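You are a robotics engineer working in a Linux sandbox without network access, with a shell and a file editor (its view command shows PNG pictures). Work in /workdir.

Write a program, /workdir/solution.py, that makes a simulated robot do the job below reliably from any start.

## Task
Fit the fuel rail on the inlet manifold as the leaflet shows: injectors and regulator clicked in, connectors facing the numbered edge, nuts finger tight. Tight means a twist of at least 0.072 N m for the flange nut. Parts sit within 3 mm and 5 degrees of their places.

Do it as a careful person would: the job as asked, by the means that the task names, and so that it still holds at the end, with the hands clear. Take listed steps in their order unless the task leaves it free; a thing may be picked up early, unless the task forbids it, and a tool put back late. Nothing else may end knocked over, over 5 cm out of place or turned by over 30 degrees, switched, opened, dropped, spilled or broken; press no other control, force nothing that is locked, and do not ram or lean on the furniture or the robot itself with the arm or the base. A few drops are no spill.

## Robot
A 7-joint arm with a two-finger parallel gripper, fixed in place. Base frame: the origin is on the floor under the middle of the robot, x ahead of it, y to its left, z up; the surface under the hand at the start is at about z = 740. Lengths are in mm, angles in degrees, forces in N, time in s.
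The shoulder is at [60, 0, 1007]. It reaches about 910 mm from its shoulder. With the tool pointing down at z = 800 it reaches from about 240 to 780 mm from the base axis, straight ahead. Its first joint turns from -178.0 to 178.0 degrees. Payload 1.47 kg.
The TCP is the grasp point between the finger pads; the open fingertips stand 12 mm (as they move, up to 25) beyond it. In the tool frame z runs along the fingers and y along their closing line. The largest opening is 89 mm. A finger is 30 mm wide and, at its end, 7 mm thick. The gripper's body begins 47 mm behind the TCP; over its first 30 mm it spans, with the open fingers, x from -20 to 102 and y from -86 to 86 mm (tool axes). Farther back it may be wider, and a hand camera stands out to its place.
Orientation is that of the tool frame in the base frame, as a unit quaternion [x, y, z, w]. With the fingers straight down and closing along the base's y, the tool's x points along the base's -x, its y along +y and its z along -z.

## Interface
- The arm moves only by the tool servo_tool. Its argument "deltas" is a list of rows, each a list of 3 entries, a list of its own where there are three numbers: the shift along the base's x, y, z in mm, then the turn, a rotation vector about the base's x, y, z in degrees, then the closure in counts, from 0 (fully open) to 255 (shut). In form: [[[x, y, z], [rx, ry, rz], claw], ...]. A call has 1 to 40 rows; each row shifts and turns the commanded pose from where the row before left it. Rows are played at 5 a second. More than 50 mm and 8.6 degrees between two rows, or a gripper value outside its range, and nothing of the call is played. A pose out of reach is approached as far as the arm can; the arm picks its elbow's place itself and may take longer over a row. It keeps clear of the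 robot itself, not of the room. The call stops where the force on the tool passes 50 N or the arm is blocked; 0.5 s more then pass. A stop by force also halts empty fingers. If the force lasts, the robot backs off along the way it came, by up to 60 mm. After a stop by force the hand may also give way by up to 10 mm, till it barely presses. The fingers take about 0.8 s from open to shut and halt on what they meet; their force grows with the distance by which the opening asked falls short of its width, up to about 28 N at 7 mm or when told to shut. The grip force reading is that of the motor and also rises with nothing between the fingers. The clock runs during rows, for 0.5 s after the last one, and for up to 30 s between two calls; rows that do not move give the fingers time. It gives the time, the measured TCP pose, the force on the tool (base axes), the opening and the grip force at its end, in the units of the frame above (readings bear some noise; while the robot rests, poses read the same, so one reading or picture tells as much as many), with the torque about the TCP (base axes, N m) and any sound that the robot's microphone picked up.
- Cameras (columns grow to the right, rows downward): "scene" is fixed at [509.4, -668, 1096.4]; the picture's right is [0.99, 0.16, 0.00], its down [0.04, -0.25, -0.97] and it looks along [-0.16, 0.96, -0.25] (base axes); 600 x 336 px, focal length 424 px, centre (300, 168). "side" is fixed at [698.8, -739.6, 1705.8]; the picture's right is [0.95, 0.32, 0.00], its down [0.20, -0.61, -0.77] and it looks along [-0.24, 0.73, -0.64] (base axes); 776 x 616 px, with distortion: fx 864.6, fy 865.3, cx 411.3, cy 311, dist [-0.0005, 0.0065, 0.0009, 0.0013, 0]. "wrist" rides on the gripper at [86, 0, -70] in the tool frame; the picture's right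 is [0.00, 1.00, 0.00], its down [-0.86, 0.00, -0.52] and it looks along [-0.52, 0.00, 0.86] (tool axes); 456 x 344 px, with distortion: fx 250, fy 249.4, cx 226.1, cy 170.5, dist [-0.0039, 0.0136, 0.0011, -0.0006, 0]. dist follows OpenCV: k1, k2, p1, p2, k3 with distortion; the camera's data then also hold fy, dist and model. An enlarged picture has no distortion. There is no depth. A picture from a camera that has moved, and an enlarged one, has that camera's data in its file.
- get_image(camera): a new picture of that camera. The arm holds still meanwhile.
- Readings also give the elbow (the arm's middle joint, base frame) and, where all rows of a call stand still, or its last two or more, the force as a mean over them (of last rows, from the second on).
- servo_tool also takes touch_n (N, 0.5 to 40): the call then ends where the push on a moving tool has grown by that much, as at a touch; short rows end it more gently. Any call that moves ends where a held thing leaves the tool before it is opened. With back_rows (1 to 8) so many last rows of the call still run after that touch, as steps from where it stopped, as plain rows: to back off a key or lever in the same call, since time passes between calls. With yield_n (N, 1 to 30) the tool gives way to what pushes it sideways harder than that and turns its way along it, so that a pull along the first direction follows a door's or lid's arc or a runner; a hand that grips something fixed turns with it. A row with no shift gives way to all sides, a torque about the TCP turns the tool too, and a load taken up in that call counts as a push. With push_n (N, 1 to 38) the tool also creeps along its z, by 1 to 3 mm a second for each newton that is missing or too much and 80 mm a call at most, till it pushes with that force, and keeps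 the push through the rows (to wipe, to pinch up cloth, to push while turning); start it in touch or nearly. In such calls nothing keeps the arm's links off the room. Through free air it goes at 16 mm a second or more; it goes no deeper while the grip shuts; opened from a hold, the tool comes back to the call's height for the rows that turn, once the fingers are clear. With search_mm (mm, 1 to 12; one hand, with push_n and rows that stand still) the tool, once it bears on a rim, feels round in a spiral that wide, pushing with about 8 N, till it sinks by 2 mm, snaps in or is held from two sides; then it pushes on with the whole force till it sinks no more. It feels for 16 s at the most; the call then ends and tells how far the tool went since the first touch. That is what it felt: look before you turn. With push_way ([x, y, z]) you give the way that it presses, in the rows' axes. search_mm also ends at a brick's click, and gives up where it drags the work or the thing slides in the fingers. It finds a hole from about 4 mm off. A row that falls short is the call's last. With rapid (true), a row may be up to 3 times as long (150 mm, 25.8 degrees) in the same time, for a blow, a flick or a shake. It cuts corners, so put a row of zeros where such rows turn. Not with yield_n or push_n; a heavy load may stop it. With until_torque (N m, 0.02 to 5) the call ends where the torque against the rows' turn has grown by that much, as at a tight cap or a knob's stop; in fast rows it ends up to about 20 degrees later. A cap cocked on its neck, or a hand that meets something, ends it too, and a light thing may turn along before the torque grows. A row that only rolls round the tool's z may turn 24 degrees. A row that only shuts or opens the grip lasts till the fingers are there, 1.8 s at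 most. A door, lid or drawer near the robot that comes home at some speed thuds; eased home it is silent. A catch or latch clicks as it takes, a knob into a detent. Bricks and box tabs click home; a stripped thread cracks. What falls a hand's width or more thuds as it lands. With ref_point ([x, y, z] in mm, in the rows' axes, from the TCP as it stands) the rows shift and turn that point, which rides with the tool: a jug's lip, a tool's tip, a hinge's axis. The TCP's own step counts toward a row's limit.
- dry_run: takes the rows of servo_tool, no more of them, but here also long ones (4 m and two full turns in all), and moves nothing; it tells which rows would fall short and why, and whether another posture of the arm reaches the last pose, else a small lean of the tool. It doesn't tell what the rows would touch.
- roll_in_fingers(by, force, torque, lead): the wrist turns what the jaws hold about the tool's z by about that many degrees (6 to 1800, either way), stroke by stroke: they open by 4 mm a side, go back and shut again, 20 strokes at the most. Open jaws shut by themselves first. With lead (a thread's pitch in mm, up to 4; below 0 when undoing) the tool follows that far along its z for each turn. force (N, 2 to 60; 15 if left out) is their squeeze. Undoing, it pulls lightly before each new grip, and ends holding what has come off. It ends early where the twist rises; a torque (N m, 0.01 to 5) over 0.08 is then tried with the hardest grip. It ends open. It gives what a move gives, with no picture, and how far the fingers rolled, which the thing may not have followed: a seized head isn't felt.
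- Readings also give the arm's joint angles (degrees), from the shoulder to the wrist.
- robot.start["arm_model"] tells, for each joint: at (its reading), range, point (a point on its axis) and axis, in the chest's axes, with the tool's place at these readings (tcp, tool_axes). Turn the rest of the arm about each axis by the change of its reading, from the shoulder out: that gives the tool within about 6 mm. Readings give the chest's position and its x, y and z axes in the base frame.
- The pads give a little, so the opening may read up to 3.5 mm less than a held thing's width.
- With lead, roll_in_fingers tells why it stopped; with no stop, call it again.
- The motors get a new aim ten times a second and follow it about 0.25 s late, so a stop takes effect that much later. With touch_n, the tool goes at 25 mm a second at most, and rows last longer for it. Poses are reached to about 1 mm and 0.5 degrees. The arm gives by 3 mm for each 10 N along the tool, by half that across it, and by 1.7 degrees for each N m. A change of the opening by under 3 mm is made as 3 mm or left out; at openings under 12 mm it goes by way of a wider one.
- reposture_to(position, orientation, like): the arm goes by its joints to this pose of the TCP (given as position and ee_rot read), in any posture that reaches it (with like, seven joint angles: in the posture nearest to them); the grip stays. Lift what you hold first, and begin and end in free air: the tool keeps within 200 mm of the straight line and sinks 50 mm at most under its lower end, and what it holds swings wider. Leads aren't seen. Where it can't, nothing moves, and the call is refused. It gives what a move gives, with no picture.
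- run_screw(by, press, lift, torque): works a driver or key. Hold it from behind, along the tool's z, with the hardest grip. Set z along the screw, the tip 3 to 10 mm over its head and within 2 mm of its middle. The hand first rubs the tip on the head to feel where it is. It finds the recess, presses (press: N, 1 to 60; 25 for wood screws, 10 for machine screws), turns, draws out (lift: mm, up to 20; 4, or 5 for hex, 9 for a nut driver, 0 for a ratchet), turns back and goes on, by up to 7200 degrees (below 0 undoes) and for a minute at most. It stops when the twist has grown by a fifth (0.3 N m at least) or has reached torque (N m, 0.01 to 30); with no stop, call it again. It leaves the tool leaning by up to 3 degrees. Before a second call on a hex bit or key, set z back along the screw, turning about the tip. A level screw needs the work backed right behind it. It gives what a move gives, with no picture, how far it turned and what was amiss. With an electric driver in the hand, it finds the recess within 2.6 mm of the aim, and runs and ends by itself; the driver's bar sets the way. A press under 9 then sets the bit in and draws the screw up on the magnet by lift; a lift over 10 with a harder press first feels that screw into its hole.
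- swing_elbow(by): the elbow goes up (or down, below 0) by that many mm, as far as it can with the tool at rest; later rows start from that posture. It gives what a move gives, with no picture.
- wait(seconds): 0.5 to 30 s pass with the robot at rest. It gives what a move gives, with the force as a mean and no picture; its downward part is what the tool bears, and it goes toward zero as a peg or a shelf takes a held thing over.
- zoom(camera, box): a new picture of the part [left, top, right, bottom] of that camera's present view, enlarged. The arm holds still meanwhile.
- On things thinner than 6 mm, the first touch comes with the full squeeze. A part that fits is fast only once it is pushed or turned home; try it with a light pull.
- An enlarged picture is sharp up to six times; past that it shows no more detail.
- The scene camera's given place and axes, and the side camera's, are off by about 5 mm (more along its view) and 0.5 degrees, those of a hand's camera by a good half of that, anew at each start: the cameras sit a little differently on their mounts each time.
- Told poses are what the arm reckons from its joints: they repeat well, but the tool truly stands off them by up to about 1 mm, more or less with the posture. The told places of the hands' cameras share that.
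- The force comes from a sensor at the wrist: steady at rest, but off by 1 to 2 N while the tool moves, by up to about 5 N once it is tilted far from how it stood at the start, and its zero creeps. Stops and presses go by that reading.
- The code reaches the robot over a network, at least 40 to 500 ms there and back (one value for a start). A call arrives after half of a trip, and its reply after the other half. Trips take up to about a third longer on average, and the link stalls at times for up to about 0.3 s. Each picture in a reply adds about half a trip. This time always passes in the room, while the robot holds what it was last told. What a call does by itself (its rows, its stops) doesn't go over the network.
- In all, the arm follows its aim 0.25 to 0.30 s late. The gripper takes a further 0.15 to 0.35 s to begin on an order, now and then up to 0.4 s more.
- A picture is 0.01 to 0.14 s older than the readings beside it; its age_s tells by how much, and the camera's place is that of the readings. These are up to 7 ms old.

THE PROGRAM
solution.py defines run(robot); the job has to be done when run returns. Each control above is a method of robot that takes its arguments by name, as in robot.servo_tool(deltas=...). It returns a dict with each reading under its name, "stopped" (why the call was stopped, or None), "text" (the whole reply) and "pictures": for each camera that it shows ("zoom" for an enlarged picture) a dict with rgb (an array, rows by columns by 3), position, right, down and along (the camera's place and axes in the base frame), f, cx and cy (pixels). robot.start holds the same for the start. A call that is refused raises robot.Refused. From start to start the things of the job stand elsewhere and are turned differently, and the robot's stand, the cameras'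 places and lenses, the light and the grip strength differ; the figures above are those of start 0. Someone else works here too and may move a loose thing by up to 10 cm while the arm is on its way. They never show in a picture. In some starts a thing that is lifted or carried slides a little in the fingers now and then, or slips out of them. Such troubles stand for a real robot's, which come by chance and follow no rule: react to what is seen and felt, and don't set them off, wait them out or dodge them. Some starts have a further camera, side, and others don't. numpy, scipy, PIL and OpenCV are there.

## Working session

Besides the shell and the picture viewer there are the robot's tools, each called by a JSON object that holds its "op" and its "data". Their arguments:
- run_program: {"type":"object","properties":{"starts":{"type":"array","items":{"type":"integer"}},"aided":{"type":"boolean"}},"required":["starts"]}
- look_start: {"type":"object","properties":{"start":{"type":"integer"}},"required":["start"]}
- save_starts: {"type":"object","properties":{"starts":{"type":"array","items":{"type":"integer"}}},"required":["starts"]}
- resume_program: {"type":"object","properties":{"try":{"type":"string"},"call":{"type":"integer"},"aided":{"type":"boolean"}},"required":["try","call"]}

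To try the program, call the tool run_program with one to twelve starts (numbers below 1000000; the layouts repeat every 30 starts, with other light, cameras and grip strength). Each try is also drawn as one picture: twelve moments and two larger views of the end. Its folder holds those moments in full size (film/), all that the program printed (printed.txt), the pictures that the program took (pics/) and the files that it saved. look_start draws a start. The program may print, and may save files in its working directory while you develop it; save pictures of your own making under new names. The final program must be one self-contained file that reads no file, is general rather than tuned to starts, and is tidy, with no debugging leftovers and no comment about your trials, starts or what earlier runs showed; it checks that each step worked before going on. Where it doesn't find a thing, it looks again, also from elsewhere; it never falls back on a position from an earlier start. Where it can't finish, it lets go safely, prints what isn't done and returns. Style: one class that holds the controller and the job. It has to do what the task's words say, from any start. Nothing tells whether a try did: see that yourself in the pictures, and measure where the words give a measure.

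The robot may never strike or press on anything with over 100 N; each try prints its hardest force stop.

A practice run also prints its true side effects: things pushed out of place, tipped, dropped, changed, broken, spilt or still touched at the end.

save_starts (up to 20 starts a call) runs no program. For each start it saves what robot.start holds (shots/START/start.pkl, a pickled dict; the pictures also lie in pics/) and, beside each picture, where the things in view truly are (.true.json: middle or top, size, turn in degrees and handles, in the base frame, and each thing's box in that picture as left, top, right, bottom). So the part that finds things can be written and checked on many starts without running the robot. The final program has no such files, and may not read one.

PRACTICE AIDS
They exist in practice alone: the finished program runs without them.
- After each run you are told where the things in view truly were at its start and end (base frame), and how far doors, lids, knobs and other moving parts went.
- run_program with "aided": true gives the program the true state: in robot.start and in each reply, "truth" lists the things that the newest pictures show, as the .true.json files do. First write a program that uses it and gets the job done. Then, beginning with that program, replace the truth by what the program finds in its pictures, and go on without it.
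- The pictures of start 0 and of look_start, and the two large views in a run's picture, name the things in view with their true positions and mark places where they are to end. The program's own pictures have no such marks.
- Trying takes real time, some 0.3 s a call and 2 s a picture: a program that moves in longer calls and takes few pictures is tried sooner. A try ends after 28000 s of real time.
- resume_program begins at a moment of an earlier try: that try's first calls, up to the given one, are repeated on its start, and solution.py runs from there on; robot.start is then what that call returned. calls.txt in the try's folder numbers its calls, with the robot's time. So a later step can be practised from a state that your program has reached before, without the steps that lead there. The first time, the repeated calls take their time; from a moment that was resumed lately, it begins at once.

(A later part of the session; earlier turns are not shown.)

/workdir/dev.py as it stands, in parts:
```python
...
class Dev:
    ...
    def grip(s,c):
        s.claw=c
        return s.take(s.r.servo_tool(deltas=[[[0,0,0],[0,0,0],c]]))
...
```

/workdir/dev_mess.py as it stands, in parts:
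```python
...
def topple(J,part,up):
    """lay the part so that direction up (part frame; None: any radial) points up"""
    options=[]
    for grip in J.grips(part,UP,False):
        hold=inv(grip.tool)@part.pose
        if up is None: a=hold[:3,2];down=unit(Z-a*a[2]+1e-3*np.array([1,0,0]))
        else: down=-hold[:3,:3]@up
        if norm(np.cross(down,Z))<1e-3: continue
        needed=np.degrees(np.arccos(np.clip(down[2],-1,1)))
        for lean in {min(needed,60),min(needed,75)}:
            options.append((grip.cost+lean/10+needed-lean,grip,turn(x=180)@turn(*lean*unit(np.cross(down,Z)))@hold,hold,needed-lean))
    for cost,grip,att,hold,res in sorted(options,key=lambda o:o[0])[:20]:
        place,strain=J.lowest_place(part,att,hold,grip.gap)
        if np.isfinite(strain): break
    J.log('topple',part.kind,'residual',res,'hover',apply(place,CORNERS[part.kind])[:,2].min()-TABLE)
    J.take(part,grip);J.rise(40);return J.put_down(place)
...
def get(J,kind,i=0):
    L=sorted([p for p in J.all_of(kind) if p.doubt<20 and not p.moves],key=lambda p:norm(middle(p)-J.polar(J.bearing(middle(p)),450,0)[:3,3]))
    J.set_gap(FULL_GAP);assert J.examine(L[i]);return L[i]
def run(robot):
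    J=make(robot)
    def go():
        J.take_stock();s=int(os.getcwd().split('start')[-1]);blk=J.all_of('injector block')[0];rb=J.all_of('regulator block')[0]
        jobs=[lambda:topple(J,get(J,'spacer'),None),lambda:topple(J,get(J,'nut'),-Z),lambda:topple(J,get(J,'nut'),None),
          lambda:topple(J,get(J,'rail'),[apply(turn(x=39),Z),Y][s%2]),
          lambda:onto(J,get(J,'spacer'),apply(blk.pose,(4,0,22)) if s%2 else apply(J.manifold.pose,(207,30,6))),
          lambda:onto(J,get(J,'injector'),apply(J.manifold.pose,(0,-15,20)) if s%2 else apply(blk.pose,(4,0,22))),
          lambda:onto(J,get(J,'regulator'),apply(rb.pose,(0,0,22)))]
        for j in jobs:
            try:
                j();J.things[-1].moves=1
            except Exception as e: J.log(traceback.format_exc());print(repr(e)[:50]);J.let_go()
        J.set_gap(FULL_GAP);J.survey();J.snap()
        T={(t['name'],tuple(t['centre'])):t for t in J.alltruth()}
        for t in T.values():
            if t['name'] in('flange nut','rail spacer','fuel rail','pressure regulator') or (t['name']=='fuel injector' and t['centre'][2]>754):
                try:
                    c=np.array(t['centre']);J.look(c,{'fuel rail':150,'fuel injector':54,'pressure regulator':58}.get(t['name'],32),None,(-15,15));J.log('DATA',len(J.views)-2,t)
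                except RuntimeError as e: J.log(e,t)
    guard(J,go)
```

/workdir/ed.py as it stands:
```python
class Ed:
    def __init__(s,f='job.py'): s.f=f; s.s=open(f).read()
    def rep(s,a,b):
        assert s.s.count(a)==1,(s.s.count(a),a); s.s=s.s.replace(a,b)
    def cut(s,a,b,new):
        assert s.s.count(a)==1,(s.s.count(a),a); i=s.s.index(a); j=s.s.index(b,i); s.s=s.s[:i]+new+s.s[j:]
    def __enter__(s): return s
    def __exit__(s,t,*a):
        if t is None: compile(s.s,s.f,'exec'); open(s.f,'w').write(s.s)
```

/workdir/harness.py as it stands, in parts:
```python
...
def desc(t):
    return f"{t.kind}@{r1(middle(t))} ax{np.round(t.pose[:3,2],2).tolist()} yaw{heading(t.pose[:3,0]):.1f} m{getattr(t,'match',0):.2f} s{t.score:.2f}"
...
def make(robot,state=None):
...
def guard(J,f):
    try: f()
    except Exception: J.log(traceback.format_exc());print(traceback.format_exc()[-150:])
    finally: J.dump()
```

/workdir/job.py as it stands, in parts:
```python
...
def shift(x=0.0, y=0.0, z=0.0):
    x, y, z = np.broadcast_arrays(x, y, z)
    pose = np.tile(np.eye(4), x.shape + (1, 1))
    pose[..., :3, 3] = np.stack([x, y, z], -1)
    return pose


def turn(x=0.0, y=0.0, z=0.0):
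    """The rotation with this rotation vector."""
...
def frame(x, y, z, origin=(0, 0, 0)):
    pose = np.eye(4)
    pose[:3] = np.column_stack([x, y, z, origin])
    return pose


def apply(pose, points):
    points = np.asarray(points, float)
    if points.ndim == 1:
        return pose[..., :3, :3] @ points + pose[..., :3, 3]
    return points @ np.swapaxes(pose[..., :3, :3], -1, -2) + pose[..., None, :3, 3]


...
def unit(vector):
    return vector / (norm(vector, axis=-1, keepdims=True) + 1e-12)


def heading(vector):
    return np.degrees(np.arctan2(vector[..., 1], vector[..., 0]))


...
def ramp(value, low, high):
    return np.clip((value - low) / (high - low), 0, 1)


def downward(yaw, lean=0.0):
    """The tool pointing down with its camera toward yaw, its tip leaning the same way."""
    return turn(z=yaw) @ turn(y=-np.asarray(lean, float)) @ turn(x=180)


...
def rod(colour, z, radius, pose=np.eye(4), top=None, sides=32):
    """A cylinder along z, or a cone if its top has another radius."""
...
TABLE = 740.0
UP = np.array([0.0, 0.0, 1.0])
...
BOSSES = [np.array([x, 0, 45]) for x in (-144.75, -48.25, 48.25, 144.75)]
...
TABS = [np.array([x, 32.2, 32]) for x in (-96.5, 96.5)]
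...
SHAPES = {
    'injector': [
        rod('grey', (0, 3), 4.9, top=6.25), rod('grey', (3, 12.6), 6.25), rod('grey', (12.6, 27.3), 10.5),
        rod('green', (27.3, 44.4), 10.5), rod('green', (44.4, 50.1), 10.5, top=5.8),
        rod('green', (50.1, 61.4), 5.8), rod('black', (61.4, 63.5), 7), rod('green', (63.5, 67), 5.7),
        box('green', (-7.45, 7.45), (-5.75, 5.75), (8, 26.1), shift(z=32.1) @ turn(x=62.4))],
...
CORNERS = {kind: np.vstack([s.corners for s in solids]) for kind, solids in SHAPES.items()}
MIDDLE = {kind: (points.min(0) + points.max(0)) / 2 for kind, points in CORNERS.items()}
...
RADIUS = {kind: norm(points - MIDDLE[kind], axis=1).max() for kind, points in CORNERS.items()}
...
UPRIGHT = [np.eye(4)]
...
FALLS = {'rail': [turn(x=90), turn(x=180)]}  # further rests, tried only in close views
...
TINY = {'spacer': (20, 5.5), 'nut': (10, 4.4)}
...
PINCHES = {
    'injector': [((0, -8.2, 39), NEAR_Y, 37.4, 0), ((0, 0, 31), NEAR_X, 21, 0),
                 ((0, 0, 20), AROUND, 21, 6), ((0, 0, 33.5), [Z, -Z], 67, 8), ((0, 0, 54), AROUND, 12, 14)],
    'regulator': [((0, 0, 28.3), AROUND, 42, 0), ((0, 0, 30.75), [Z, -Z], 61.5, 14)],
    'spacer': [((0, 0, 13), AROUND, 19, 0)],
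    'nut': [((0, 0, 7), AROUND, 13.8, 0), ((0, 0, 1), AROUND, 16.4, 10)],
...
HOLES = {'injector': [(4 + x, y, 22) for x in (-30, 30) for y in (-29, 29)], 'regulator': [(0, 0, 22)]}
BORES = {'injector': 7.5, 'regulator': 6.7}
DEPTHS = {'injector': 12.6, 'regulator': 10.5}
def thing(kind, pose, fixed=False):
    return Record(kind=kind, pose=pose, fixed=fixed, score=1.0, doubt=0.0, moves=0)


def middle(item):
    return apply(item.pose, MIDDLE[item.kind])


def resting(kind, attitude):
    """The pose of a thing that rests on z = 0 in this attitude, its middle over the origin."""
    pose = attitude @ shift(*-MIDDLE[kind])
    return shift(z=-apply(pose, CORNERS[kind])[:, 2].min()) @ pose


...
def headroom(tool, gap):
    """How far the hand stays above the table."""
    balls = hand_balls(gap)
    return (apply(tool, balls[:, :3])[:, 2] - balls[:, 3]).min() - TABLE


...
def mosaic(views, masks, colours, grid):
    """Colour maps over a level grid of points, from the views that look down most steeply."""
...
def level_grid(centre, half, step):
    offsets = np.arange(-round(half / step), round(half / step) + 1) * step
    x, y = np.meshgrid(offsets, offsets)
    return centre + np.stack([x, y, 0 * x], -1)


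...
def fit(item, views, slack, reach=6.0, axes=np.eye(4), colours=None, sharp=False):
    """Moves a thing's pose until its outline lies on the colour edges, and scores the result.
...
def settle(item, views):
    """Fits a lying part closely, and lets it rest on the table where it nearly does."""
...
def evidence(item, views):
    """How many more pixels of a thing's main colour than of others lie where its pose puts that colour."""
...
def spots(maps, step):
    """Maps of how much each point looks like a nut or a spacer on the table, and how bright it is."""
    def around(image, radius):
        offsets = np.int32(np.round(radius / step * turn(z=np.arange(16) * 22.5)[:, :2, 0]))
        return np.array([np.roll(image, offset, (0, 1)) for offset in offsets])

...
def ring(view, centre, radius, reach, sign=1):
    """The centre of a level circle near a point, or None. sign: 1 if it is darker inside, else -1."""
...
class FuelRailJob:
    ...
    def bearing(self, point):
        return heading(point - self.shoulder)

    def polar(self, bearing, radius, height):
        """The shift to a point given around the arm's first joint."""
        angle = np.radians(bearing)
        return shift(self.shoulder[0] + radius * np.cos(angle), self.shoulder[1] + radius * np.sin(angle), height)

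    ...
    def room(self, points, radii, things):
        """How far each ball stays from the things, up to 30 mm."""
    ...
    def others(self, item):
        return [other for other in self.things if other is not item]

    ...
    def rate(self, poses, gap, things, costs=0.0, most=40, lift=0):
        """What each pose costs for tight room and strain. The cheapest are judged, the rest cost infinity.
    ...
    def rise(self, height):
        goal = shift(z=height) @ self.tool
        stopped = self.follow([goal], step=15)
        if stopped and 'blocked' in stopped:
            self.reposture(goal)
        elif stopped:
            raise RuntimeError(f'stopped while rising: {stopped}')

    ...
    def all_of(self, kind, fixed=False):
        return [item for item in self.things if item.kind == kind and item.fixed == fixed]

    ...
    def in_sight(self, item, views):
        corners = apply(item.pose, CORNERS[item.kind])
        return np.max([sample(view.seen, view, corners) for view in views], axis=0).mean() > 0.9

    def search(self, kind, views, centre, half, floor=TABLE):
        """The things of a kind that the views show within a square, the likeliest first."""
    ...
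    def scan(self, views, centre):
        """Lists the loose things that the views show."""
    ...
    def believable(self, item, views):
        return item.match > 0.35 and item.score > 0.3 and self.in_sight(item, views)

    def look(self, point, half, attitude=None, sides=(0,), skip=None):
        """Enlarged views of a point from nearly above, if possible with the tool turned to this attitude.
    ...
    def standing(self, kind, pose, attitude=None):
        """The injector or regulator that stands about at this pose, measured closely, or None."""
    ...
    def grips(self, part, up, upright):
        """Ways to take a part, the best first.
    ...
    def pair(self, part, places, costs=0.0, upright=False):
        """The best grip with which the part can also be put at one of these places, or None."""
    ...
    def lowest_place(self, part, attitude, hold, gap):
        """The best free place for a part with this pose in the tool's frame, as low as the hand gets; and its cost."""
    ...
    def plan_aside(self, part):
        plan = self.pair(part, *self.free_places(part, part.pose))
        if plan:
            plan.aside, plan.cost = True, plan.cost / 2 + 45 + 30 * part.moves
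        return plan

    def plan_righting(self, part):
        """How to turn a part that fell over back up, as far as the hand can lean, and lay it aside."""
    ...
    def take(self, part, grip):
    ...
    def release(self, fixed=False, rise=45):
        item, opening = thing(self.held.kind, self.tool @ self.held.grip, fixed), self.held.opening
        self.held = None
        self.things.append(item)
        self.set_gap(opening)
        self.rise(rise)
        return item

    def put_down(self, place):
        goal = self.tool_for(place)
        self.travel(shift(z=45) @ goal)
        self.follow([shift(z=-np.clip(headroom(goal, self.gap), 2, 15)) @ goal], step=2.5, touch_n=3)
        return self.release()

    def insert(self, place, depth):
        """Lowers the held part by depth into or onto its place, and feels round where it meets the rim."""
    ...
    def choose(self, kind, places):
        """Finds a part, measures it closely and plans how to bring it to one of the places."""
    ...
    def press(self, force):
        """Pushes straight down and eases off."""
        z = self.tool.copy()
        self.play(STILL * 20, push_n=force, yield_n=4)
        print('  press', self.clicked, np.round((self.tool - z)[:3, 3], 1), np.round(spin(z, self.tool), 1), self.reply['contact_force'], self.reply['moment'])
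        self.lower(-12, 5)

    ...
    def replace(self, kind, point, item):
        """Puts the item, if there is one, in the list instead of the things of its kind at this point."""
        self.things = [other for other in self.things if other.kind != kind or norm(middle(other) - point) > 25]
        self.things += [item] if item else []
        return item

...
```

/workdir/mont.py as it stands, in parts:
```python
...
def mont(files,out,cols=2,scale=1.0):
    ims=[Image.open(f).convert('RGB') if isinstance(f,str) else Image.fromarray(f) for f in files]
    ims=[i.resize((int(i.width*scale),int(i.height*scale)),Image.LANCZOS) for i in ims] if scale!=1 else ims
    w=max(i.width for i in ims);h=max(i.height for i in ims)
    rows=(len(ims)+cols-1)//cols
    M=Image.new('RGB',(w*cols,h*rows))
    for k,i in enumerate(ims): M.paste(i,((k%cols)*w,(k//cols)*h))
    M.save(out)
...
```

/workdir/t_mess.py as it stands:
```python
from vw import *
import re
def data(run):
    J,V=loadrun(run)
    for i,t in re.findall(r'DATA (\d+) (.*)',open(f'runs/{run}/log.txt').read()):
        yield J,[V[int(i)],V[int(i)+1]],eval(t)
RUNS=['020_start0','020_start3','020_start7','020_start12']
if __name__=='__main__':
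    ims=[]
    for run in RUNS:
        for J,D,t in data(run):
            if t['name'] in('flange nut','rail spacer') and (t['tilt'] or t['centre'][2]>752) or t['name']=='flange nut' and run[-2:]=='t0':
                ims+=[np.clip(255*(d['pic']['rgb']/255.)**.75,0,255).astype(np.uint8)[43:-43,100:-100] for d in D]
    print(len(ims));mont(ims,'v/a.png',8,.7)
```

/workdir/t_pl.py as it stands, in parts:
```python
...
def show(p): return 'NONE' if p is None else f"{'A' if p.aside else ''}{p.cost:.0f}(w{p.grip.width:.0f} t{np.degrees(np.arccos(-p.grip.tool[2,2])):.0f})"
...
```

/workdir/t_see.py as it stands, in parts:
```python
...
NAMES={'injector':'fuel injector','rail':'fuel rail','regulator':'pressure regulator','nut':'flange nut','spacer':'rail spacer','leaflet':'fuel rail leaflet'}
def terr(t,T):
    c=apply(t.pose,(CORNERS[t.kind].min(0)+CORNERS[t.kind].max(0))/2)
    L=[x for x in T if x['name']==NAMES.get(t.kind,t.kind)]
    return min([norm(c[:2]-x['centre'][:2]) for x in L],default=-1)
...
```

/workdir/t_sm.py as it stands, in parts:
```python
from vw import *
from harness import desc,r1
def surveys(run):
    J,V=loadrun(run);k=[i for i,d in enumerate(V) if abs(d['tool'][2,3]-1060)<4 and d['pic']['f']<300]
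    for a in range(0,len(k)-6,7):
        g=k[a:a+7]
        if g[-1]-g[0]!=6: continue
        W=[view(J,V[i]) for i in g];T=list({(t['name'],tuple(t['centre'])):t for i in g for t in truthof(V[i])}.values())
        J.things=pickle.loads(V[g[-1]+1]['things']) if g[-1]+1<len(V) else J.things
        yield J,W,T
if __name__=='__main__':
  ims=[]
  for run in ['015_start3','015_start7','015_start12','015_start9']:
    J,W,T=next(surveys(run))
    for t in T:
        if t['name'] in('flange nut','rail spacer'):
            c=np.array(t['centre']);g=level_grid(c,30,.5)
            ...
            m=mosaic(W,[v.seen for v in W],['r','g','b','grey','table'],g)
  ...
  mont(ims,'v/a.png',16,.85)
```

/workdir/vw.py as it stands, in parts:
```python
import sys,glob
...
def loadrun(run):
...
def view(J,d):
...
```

```bash
cd /workdir && cat > /tmp/e2.py <<'E'
import sys; sys.path.insert(0,'/workdir')
from ed import Ed
with Ed() as e:
    e.rep("        rests = look.rests + (FALLS.get(kind, []) if half < 400 else [])\n","")
    e.rep("for rest in rests for yaw in look.yaws]","for rest in look.rests for yaw in look.yaws]")
    e.rep("len(rests)):","len(look.rests)):")
    e.rep("FALLS = {'rail': [turn(x=90), turn(x=180)]}  # further rests, tried only in close views\n","")
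    e.rep("height=28, yaws=range(0, 360, 3), rests=UPRIGHT),","height=28, yaws=range(0, 360, 3),\n                   rests=[turn(x=tilt) for tilt in (0, 90)]),")
    e.cut("    def examine(self, part, attitude=None):","    def standing(self",'''    def sight_tabs(self, rail, attitude):
        """Measures an upright rail by the holes in its tabs, and tells whether both were found."""
        if rail.pose[2, 2] < 0.9:
            return False
        views = [self.look(apply(rail.pose, tab), 60, attitude, skip=rail)[0] for tab in TABS]
        guess = fit(thing('rail', rail.pose), views, (10, 10, 0.3, 0.3, 0.3, 5))
        holes = [ring(view, apply(guess.pose, tab), 5.15, 3) for view, tab in zip(views, TABS)]
        if holes[0] is None or holes[1] is None:
            return False
        rail.pose = shift(*np.mean(holes, 0)) @ turn(z=heading(holes[1] - holes[0])) @ shift(*-np.mean(TABS, 0))
        return True

    @staticmethod
    def sight_bore(part, views):
        """Measures a nut or spacer that stands on an end by its bore, and tells whether that was found."""
        for kind, (height, radius) in TINY.items():
            mouths = [ring(view, np.array([*middle(part)[:2], TABLE + height]), radius, 13) for view in views]
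            if all(mouth is not None for mouth in mouths) and norm(mouths[0] - mouths[1]) < 2.5:
                rims = [ring(view, mouth, 8, 1, -1) for view, mouth in zip(views, mouths)]
                flange_up = kind == 'nut' and all(rim is not None and norm(rim - mouth) < 1 for rim, mouth in zip(rims, mouths))
                part.kind, part.pose = kind, shift(*np.mean(mouths, 0)) @ (turn(x=180) if flange_up else shift(z=-height))
                return True
        return False

    def examine(self, part, attitude=None):
        """Measures a loose part closely, and tells whether it is there."""
        if part.kind == 'rail' and self.sight_tabs(part, attitude):
            return True
        centre = middle(part)
        views = self.look(centre, max(RADIUS[part.kind] + 16, 32), attitude, (-15, 15), part)
        if part.kind in TINY and self.sight_bore(part, views):
            return True
        supports = [item for item in self.things if item.kind not in PINCHES]
        raised = part.kind in DEPTHS and self.room(np.array([[*centre[:2], TABLE + 6]]), 0, supports)[0] < 12
        guesses = []
        for kind, floor in product(TINY if part.kind in TINY else [part.kind], (TABLE, TABLE + 22)[:1 + raised]):
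            found = [item for item in self.search(kind, views, centre, RADIUS[kind] + 25, floor)
                     if self.believable(item, views) and norm((middle(item) - centre)[:2]) < 20 + 20 * (kind == 'rail')]
            guesses += sorted(found, key=lambda item: norm((middle(item) - centre)[:2]))[:1]
        if not guesses:
            return False
        best = max(guesses, key=lambda guess: evidence(guess, views))
        part.kind, part.pose = best.kind, best.pose
        if part.kind in DEPTHS:
            settle(part, views)
        elif part.kind == 'rail':
            self.sight_tabs(part, attitude)
        return True

''')
    e.rep('''        return item.match > 0.35 and item.score > 0.3 and self.in_sight(item, views)
''','''        match, score = (0.5, 0.15) if item.kind in TINY else (0.35, 0.3)
        return item.match > match and item.score > score and self.in_sight(item, views)
''')
    e.rep('''                options.append((grip.cost + lean / 10 + needed - lean, grip, attitude, hold))
''','''                fall = max(0, -headroom(shift(z=TABLE) @ resting(part.kind, attitude) @ inv(hold), grip.gap))
                options.append((grip.cost + lean / 10 + needed - lean + fall / 2, grip, attitude, hold))
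''')
    e.rep("attitude = turn(x=180) @ turn(*lean * unit(np.cross(down, Z))) @ hold","attitude = turn(x=180) @ turn(*lean * unit(np.cross(down, Z))) @ frame(*hold[:3, :3].T)")
    e.cut("    def fetch(self, kind, places):","    def press(self, force):",'''    def pick_up(self, plan):
        """Picks up a part, and lays it aside if that is the plan."""
        print('  plan', round(plan.cost, 1), plan.aside)
        self.take(plan.part, plan.grip)
        self.rise(40)
        if plan.aside:
            self.put_down(plan.place).moves = plan.part.moves + 1

    def fetch(self, kind, places):
        """Picks up a part in a grip that serves for one of the places, and returns that place."""
        for _ in range(4):
            plan = self.choose(kind, places)
            self.pick_up(plan)
            if not plan.aside:
                return plan.place
        raise RuntimeError(f'the {kind} does not come to lie where it can be taken')

    def clear_block(self, kind):
        """Lays aside the loose parts of a kind that lie on top of something."""
        for part in self.all_of(kind):
            if self.examine(part) and apply(part.pose, CORNERS[kind])[:, 2].min() > TABLE + 10:
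                plan = self.plan_aside(part)
                if plan:
                    self.pick_up(plan)

    def stand_up(self, kind):
        """Stands a part in a hole of its block, unless one is there, and returns its pose."""
        holes = []
        for block in self.all_of(kind + ' block'):
            view, = self.look(middle(block) + 11 * UP, RADIUS[block.kind] * 0.8, skip=block)
            for guess in apply(block.pose, HOLES[kind]):
                hole = ring(view, guess, BORES[kind], 12)
                part = self.standing(kind, shift(*guess - DEPTHS[kind] * UP)) if hole is None else None
                if part:
                    return part.pose
                holes += [] if hole is None else [hole]
        if 2 * len(holes) < len(HOLES[kind]):
            if self.tries:
                self.clear_block(kind)
            raise RuntimeError(f'the holes of the {kind} block are not in sight')
        self.things = [item for item in self.things if not (item.fixed and item.kind == kind and item.pose[2, 3] < TABLE + 20)]
        places = np.concatenate([shift(*hole - DEPTHS[kind] * UP) @ turn(z=np.arange(0, 360, 15)) for hole in holes])
        if kind == 'injector':
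            places = places[np.isfinite(self.rate(places @ shift(z=47) @ downward(90), 35, self.things, most=100))]
        place = self.fetch(kind, places)
        self.insert(place, DEPTHS[kind])
        part = self.release(fixed=True)
        part.pose = shift(*place[:3, 3]) @ turn(z=heading(part.pose[:3, 0]))
        return part.pose

''')
    e.rep('''        if hole is not None or not self.standing(kind, seat):
            self.things = [item for item in self.things if not (item.fixed and item.kind == kind and norm(item.pose[:3, 3] - mouth) < 25)]
''','''        if hole is not None or not self.standing(kind, seat):
            self.replace(kind, apply(seat, MIDDLE[kind]), None)
''')
E
python3 /tmp/e2.py && cat > t_mess4.py <<'E'
from t_mess import *
from t_pl import show,places
from harness import desc,r1
for run in RUNS:
    for J,D,t in data(run):
        kind={v:k for k,v in NAMES.items()}[t['name']]
        if not(t['tilt'] or kind in DEPTHS): continue
        W=[view(J,d) for d in D];c=np.array(t['centre']);J.look=lambda *a,**k:W;J.in_sight=lambda *a:True
        p=min([x for x in J.things if x.kind==kind or {x.kind,kind}==set(TINY)],key=lambda x:norm(middle(x)-c))
        e0=norm((middle(p)-c)[:2]);ok=J.examine(p);t0=time.time()
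        try: pl=J.plan(p,places(J,p.kind))
        except ValueError: pl=J.plan_aside(p)
        print(run,t['tilt'],f'{e0:.0f}',ok,desc(p)[:60],show(pl),pl and f'tilt {np.degrees(np.arccos(min(1,pl.place[2,2]))):.0f} fall {apply(pl.place,CORNERS[p.kind])[:,2].min()-TABLE:.0f}',f'{time.time()-t0:.0f}s')
E
python3 t_mess4.py
```

```text
020_start0 90 2 True spacer@[597.4, -104.3, 749.5] ax[0.61, 0.79, 0.0] yaw32.4 m0 A53(w19 t22) tilt 0 fall 14 1s
020_start0 90 9 True injector@[151.8, 561.6, 774.5] ax[-0.12, -0.99, -0.0] yaw-7. A55(w37 t1) tilt 90 fall 0 6s
020_start0 94 8 True regulator@[693.8, 156.5, 781.9] ax[0.97, 0.23, -0.12] yaw-15 A51(w42 t1) tilt 97 fall 0 4s
020_start3 90 23 True rail@[450.7, -137.1, 751.0] ax[-0.76, -0.65, 0.0] yaw-49.2 m A56(w20 t30) tilt 15 fall 8 2s
020_start3 90 10 True injector@[506.0, 150.9, 771.0] ax[0.81, 0.59, -0.0] yaw-54.0 A58(w21 t8) tilt 90 fall 0 6s
020_start3 95 7 True regulator@[601.9, -180.0, 781.5] ax[0.94, -0.3, -0.14] yaw13 A50(w42 t11) tilt 98 fall 0 3s
020_start3 180 2 True nut@[488.8, -405.9, 745.0] ax[0.0, -0.0, -1.0] yaw0.0 m0.00  A78(w16 t0) tilt 180 fall 0 1s
020_start3 90 3 True nut@[376.1, -394.5, 747.7] ax[0.51, 0.85, -0.14] yaw-120.9 m A58(w16 t30) tilt 0 fall 25 0s
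020_start7 90 2 True spacer@[383.5, -388.3, 749.5] ax[-0.45, 0.89, -0.0] yaw-65.6 A53(w19 t22) tilt nan fall 20 1s
020_start7 90 5 True injector@[486.5, -50.4, 757.8] ax[0.09, 1.0, 0.0] yaw175.0 m A59(w67 t7) tilt 90 fall 0 2s
020_start7 94 5 True regulator@[601.1, -380.7, 781.7] ax[0.69, -0.71, -0.1] yaw12 A51(w42 t1) tilt 96 fall 0 3s
020_start7 180 2 True nut@[371.8, -488.9, 745.0] ax[0.0, -0.0, -1.0] yaw0.0 m0.00  A78(w16 t0) tilt 180 fall 0 1s
020_start7 180 0 True nut@[419.6, 455.6, 745.0] ax[0.0, -0.0, -1.0] yaw0.0 m0.00 s A78(w16 t0) tilt 180 fall 0 1s
020_start12 90 3 True spacer@[298.1, -366.0, 749.5] ax[0.9, 0.44, 0.0] yaw20.2 m0. A53(w19 t30) tilt 0 fall 13 1s
020_start12 90 5 True injector@[454.1, 292.5, 773.6] ax[0.63, -0.78, -0.0] yaw-140 16(w37 t50) tilt 0 fall 9 1s
020_start12 97 6 True regulator@[525.5, -334.9, 780.9] ax[0.84, -0.51, -0.19] yaw7 A51(w42 t2) tilt 101 fall 0 4s/workdir/t_mess4.py:13: RuntimeWarning: invalid value encountered in arccos
  print(run,t['tilt'],f'{e0:.0f}',ok,desc(p)[:60],show(pl),pl and f'tilt {np.degrees(np.arccos(min(1,pl.place[2,2]))):.0f} fall {apply(pl.place,CORNERS[p.kind])[:,2].min()-TABLE:.0f}',f'{time.time()-t0:.0f}s')
```

```bash
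cd /workdir && cat > t_mess5.py <<'E'
from t_mess import *
J,D,t=[x for x in data('020_start3') if x[2]['tilt']==180][0]
p=min([x for x in J.things if x.kind in TINY],key=lambda x:norm(middle(x)-t['centre']));p.kind='nut';p.pose=shift(*t['centre'][:2],750)@turn(x=180)
G=J.grips(p,UP,False);print(len(G),sorted({(round(np.degrees(np.arccos(-g.tool[2,2]))),g.width) for g in G}))
ol=J.lowest_place
def lp(*a):
    o=ol(*a);print(np.degrees(np.arccos(a[1][2,2])).round(),np.degrees(np.arccos(-(o[0]@inv(a[2]))[2,2])).round(),o[0][2,3].round(),o[1]);return o
J.lowest_place=lp
print(J.plan_righting(p))
E
python3 t_mess5.py
```

```text
576 [(0, 16.4), (7, 16.4)]
180.0 0.0 750.0 4.559464367597069
namespace(part=namespace(kind='nut', pose=array([[ 1.0000000e+00,  0.0000000e+00,  0.0000000e+00,  4.8800000e+02],
       [ 0.0000000e+00, -1.0000000e+00, -1.2246468e-16, -4.0700000e+02],
       [ 0.0000000e+00,  1.2246468e-16, -1.0000000e+00,  7.5000000e+02],
       [ 0.0000000e+00,  0.0000000e+00,  0.0000000e+00,  1.0000000e+00]]), fixed=False, score=1.0, doubt=np.float32(1.0), moves=0), grip=namespace(tool=array([[ 7.07106781e-01, -7.07106781e-01, -6.12323400e-17,
         4.88000000e+02],
       [-7.07106781e-01, -7.07106781e-01, -6.12323400e-17,
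        -4.07000000e+02],
       [ 0.00000000e+00,  8.65956056e-17, -1.00000000e+00,
         7.67955545e+02],
       [ 0.00000000e+00,  0.00000000e+00,  0.00000000e+00,
         1.00000000e+00]]), width=16.4, gap=30.4, cost=np.float64(13.80285871387243)), place=array([[ 9.65925822e-01,  2.58819041e-01,  9.81584087e-05,
         4.91813100e+02],
       [ 2.58819047e-01, -9.65925824e-01, -5.66717837e-05,
        -3.87205193e+02],
       [ 8.01460051e-05,  8.01460051e-05, -9.99999994e-01,
         7.50143749e+02],
       [ 0.00000000e+00,  0.00000000e+00,  0.00000000e+00,
         1.00000000e+00]]), cost=np.float64(77.71558077036738), aside=True)
```

```bash
cd /workdir && cat > /tmp/e3.py <<'E'
import sys; sys.path.insert(0,'/workdir')
from ed import Ed
with Ed() as e:
    e.rep('''    def grips(self, part, up, upright):
        """Ways to take a part, the best first.

        up: the direction that is to point up where it is put. upright: only with the tool along that.
        """
        choices = []
''','''    def grips(self, part, up, limit):
        """Ways to take a part, the best first.

        up: the direction that is to point up where it is put. limit: how far the tool may lean from that.
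        """
        choices, upright = [], limit == 0
''')
    e.rep('''            fine = (tilts < 62) & (apply''','''            fine = (tilts < limit + 1) & (apply''')
    e.rep("(costs + 6 * ramp(tilts, 35, 60))[fine]","(costs + 6 * ramp(tilts, 35, 60) + np.maximum(tilts - STEEPEST, 0))[fine]")
    e.rep("def pair(self, part, places, costs=0.0, upright=False):","def pair(self, part, places, costs=0.0, limit=61):")
    e.rep("self.grips(part, carry[0, 2, :3], upright)","self.grips(part, carry[0, 2, :3], limit)")
    e.rep("plan = self.pair(part, places, upright=part.kind not in DEPTHS)","plan = self.pair(part, places, limit=61 if part.kind in DEPTHS else 0)")
    e.rep("plan = self.pair(part, places, upright=True)","plan = self.pair(part, places, limit=0)")
    e.rep("STILL = [","STEEPEST = 75  # the tool's greatest lean near the table\nSTILL = [")
    e.cut("        options = []\n        for grip in self.grips(part, UP, False):","    def plan(self, part, places):",'''        options = []
        for grip in self.grips(part, part.pose[:3, 2], 180):
            hold = inv(grip.tool) @ part.pose
            lean = min(np.degrees(np.arccos(np.clip(-hold[2, 2], -1, 1))), STEEPEST)
            attitude = turn(x=180) @ turn(*lean * unit(np.cross(Z, hold[:3, 2]))) @ frame(*hold[:3, :3].T)
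            fall = max(0, -headroom(shift(z=TABLE) @ resting(part.kind, attitude) @ inv(hold), grip.gap))
            options.append((grip.cost + fall / 2, grip, attitude, hold))
        for cost, grip, attitude, hold in sorted(options, key=lambda option: option[0])[:12]:
            place, strain = self.lowest_place(part, attitude, hold, grip.gap)
            if np.isfinite(strain):
                return Record(part=part, grip=grip, place=place, cost=45 + (cost + strain) / 4, aside=True)
        return None

''')
E
python3 /tmp/e3.py && python3 t_mess4.py 2>&1 | grep -v "inj\|regul"
```

```text
020_start0 90 2 True spacer@[597.4, -104.3, 749.5] ax[0.61, 0.79, 0.0] yaw32.4 m0 A48(w19 t58) tilt 0 fall 7 1s
020_start3 90 23 True rail@[450.7, -137.1, 751.0] ax[-0.76, -0.65, 0.0] yaw-49.2 m A56(w20 t30) tilt 15 fall 8 2s
020_start3 180 2 True nut@[488.8, -405.9, 745.0] ax[0.0, -0.0, -1.0] yaw0.0 m0.00  A75(w16 t42) tilt 63 fall 33 1s
020_start3 90 3 True nut@[376.1, -394.5, 747.7] ax[0.51, 0.85, -0.14] yaw-120.9 m A58(w16 t30) tilt 0 fall 25 0s
020_start7 90 2 True spacer@[383.5, -388.3, 749.5] ax[-0.45, 0.89, -0.0] yaw-65.6 A57(w19 t7) tilt 8 fall 10 0s
020_start7 180 2 True nut@[371.8, -488.9, 745.0] ax[0.0, -0.0, -1.0] yaw0.0 m0.00  A75(w16 t42) tilt 63 fall 33 1s
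020_start7 180 0 True nut@[419.6, 455.6, 745.0] ax[0.0, -0.0, -1.0] yaw0.0 m0.00 s A75(w16 t42) tilt 63 fall 33 1s
020_start12 90 3 True spacer@[298.1, -366.0, 749.5] ax[0.9, 0.44, 0.0] yaw20.2 m0. A53(w19 t30) tilt 0 fall 13 0s
```

```bash
cd /workdir && cat > t_mess6.py <<'E'
from t_sm import *
import t_mess
ims=[]
for run in t_mess.RUNS:
    J,W,T=list(surveys(run))[-1]
    J,V=loadrun(run)
    for v in W: v.maps.update(r=v.rgb[...,0].astype(np.float32),g=v.rgb[...,1].astype(np.float32),b=v.rgb[...,2].astype(np.float32))
    g=apply(J.manifold.pose,level_grid(np.array([0,0,12.]),420,1.5)[180:380])
    m=mosaic(W,[v.seen for v in W],['r','g','b','grey','table','wood','blue','light','grey tint'],g)
    m['table']=np.maximum.reduce([m['table'],m['wood'],m['blue']]);s,_=spots(m,1.5)
    ims+=[np.clip(255*(np.dstack([m['r'],m['g'],m['b']])/255)**.7,0,255).astype(np.uint8),np.uint8(np.clip(np.dstack([s*500,m['table']*100,m['grey']*100]),0,255))]
mont(ims,'v/a.png',2,1.35)
E
python3 t_mess6.py
```

```text
(no output)
```

View /workdir/v/a.png

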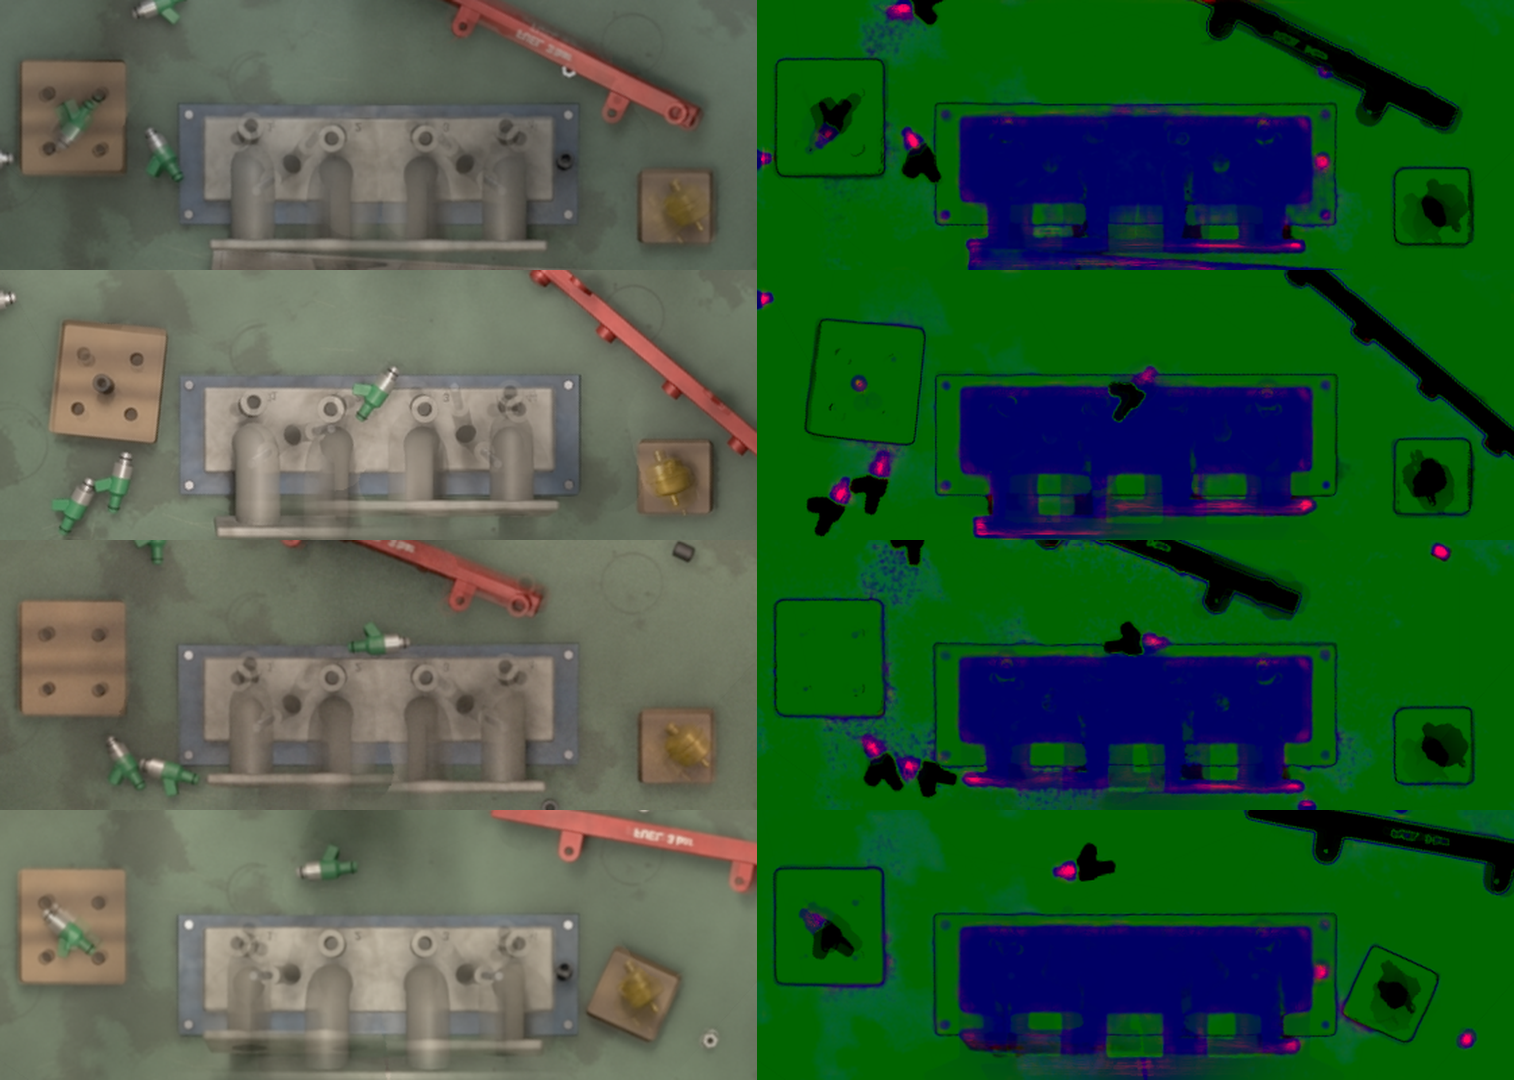

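```bash
cd /workdir && cat > /tmp/e4.py <<'E'
import sys; sys.path.insert(0,'/workdir')
from ed import Ed
with Ed() as e:
    e.rep("""    grey, bare = around(maps['grey'], 6).mean(0), around(maps['table'], 15).mean(0)
""","""    grey = around(maps['grey'], 6).mean(0)
    bare = around(maps['table'] + maps['wood'] + maps['blue'] + 0.3 * maps['grey'], 15).mean(0)
""")
    e.rep("['grey', 'grey tint', 'light', 'table']","['grey', 'grey tint', 'light', 'table', 'wood', 'blue']")
    e.rep("""            alike = ('block' in kind and 'block' in item.kind) or (kind in TINY) > (item.kind in TINY)
            for solid in SHAPES[item.kind] if item.fixed or item.kind != kind else ():
                corners = apply(item.pose, solid.corners)
                if alike or (item.fixed and (corners[:, 2].max() > TABLE + 30 or kind == 'leaflet')):
""","""            alike = 'block' in item.kind if 'block' in kind else kind in TINY and item.kind in ('injector', 'regulator', 'rail', 'leaflet')
            for solid in SHAPES[item.kind] if item.fixed or item.kind != kind else ():
                corners = apply(item.pose, solid.corners)
                if alike or (item.fixed and (corners[:, 2].max() > TABLE + 30 or kind == 'leaflet')):
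""")
    e.rep('''    def sight_bore(part, views):''','''    def sight_bore(part, views, floor):''')
    e.rep("np.array([*middle(part)[:2], TABLE + height])","np.array([*middle(part)[:2], floor + height])")
    e.rep('''        if part.kind in TINY and self.sight_bore(part, views):
            return True
        supports = [item for item in self.things if item.kind not in PINCHES]
        raised = part.kind in DEPTHS and self.room(np.array([[*centre[:2], TABLE + 6]]), 0, supports)[0] < 12
        guesses = []
        for kind, floor in product(TINY if part.kind in TINY else [part.kind], (TABLE, TABLE + 22)[:1 + raised]):
''','''        supports = [item for item in self.things if item.kind not in PINCHES]
        floors = [TABLE] + [z for z in (TABLE + 8, TABLE + 21)
                            if part.kind != 'rail' and self.room(np.array([[*centre[:2], z]]), 0, supports)[0] < 10]
        if part.kind in TINY and any(self.sight_bore(part, views, floor) for floor in floors):
            return True
        guesses = []
        for kind, floor in product(TINY if part.kind in TINY else [part.kind], floors):
''')
    e.rep("""        *[rod('cast', (20, z), 13.3, shift(x)) for x, _, z in BOSSES],
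""","""        *[rod('cast', (8, 12), 5, shift(x, y)) for x in (-213, 213) for y in (-23, 91)],
        *[rod('cast', (20, z), 13.3, shift(x)) for x, _, z in BOSSES],
""")
E
python3 /tmp/e4.py && cat > t_scan.py <<'E'
from t_sm import *
for run in sys.argv[1:]:
    for n,(J,W,T) in enumerate(surveys(run)):
        if n not in (0,1): continue
        J.things=[t for t in J.things if t.fixed and t.kind in('manifold','leaflet')];J.mirages=[];t0=time.time()
        J.scan(W,J.manifold.pose[:3,3])
        def e(t):
            c=middle(t);return min([norm(c[:2]-x['centre'][:2]) for x in T if x['name'] in('flange nut','rail spacer')],default=-1) if t.kind in TINY else terr(t,T)
        print(run,n,' '.join(f'{t.kind[:3]}{e(t):.0f}'+(f'({t.doubt:.0f})' if t.doubt>1 else '')+('!' if t.kind=='rail' and t.pose[2,2]<.9 else '') for t in J.things if not t.fixed),f'{time.time()-t0:.0f}s',flush=True)
E
python3 t_scan.py 020_start0 020_start3 020_start7 020_start12 018_start1 018_start2 018_start5 015_start9
```

```text
020_start0 0 inj1 reg0 rai2 reg5 inj1 inj1 inj1 inj1 nut2 spa1 nut1 spa3 nut456(23) nut476(24) spa94(26) 8s
020_start0 1 inj1 reg0 rai3 reg8 inj2 inj1 inj1 inj10 nut1 spa2 spa3(12) nut456(20) nut1(25) nut476(29) spa178(31) 8s
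020_start3 0 inj2 reg1 rai1 reg4 inj1 inj0 inj0 inj0 spa2 spa2 nut2 nut1(2) spa269(25) spa204(30) spa307(31) 8s
020_start3 1 inj2 reg1 rai2! reg7 inj1 inj1 inj0 inj13(40) spa0 nut2 spa3(1) spa375(23) nut187(28) spa308(29) spa266(31) 8s
020_start7 0 inj1 reg1 rai2 reg4 inj1 inj1 inj1 inj1 nut2 nut0 spa1 spa1(24) spa560(29) spa224(31) spa322(31) 8s
020_start7 1 inj1 reg0 rai3 reg5 inj1 inj1 inj1 inj3 nut0 nut2 spa2 spa1(17) spa279(20) spa320(31) spa110(31) 8s
020_start12 0 inj1 reg1 rai3 reg4 inj1 inj2 inj1 inj6 nut0 nut1 spa1 spa2(9) spa55(25) nut122(27) spa163(29) 8s
020_start12 1 inj1 reg374(40) rai2 reg6(40) inj1 inj2 inj6 inj5(40) nut1 nut0 spa3 spa2(7) spa268(22) spa164(27) nut847(28) 9s
018_start1 0 inj1 reg1 rai1 reg6 inj2 inj1 inj1 inj1 nut3 nut2 spa2 spa4 spa522(30) spa474(30) spa228(31) 10s
018_start1 1 inj1 reg1 rai1 reg6 inj1 inj1 inj0 nut2 nut3 spa4 spa2 spa330(19) spa421(26) spa149(28) 9s
018_start2 0 inj2 reg2 rai2 reg2 inj1 inj1 inj1 inj1 nut1 nut3 spa4 spa4 spa184(12) spa210(31) spa63(31) 10s
018_start2 1 inj2 reg2 rai2 reg2 inj1 inj1 inj1 inj17(40) nut1 nut3 spa4 spa4 spa63(24) nut557(25) spa186(29) 10s
018_start5 0 inj3 reg1 rai2 reg1 inj3 inj5 inj2 inj7 nut2 spa1 nut3 spa2(8) spa417(31) spa342(31) spa316(33) 10s
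018_start5 1 inj3 reg1 rai2 reg1 inj1 inj2 inj2 inj14(40) nut2 spa1 nut4 spa3(13) spa341(30) spa418(31) nut146(31) 9s
015_start9 0 inj1 reg1 rai3 reg1 inj2 inj2 inj1 inj1 nut1 nut4 spa0 spa107(26) nut657(27) spa3(31) spa663(31) 9s
015_start9 1 inj1 reg1 rai3 reg1 inj1 inj20(40) nut1 nut3 spa1 spa4(26) spa264(31) spa278(31) spa102(31) 7s
```

```bash
cd /workdir && cat > /tmp/e5.py <<'E'
import sys; sys.path.insert(0,'/workdir')
from ed import Ed
with Ed() as e:
    e.rep("""                item.doubt = 0 if self.believable(item, views) else 40
            found = [item for item in found if not item.doubt or all(norm(middle(item) - p) > 20 for p in self.mirages)]
""","""                item.doubt = 0 if self.believable(item, views) else 40
                item.doubt += 25 * sum(norm(middle(item) - point) < 10 for point in self.mirages)
""")
    e.rep("scores[norm((grid - point)[..., :2], axis=2) < 8] = 0","scores[norm((grid - point)[..., :2], axis=2) < 10] *= 0.6")
    e.rep("""            elif part.doubt > 20:
                self.things = self.others(part)
                self.mirages.append(middle(part))
            else:
                raise RuntimeError(f'the {part.kind} is not where it was seen')
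        self.mirages.clear()
""","""            else:
                self.things = self.others(part)
                self.mirages.append(middle(part))
                if part.doubt < 10:
                    raise RuntimeError(f'the {part.kind} is not where it was seen')
""")
E
python3 /tmp/e5.py; ls runs/020_start*/state*; cat > dev_res.py <<'E'
import sys,os,glob; sys.path.insert(0,'/workdir')
from harness import *
def run(robot):
    s=os.getcwd().split('start')[-1]
    f=glob.glob(f'/workdir/runs/020_start{s}/state_*.pkl')[0]
    J=make(robot,f.split('runs/')[1]); guard(J,J.run)
E
cp dev_res.py solution.py
```

```text
runs/020_start0/state_154.pkl
runs/020_start12/state_161.pkl
runs/020_start3/state_163.pkl
runs/020_start7/state_149.pkl
```

```bash
cd /workdir && python3 - <<'E'
s=open('dev_mess.py').read()
s=s.replace("J.grips(part,UP,False)","J.grips(part,UP,61)")
s=s.replace("options.append((grip.cost+lean/10+needed-lean,grip,turn(x=180)@turn(*lean*unit(np.cross(down,Z)))@hold,hold,needed-lean))","att=turn(x=180)@turn(*lean*unit(np.cross(down,Z)))@frame(*hold[:3,:3].T);fall=max(0,-headroom(shift(z=TABLE)@resting(part.kind,att)@inv(hold),grip.gap))\n            options.append((grip.cost+lean/10+needed-lean+fall/2,grip,att,hold,needed-lean))")
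s=s.replace("p.doubt<20 and","p.doubt<26 and").replace("key=lambda p:norm(middle(p)-J.polar(J.bearing(middle(p)),450,0)[:3,3]))","key=lambda p:p.doubt)")
s=s[:s.index("        T={(t['name']")]+"        J.run()\n    guard(J,go)\n"
open('dev_mess2.py','w').write(s)
E
cp dev_mess2.py solution.py
```

```text
(no output)
```

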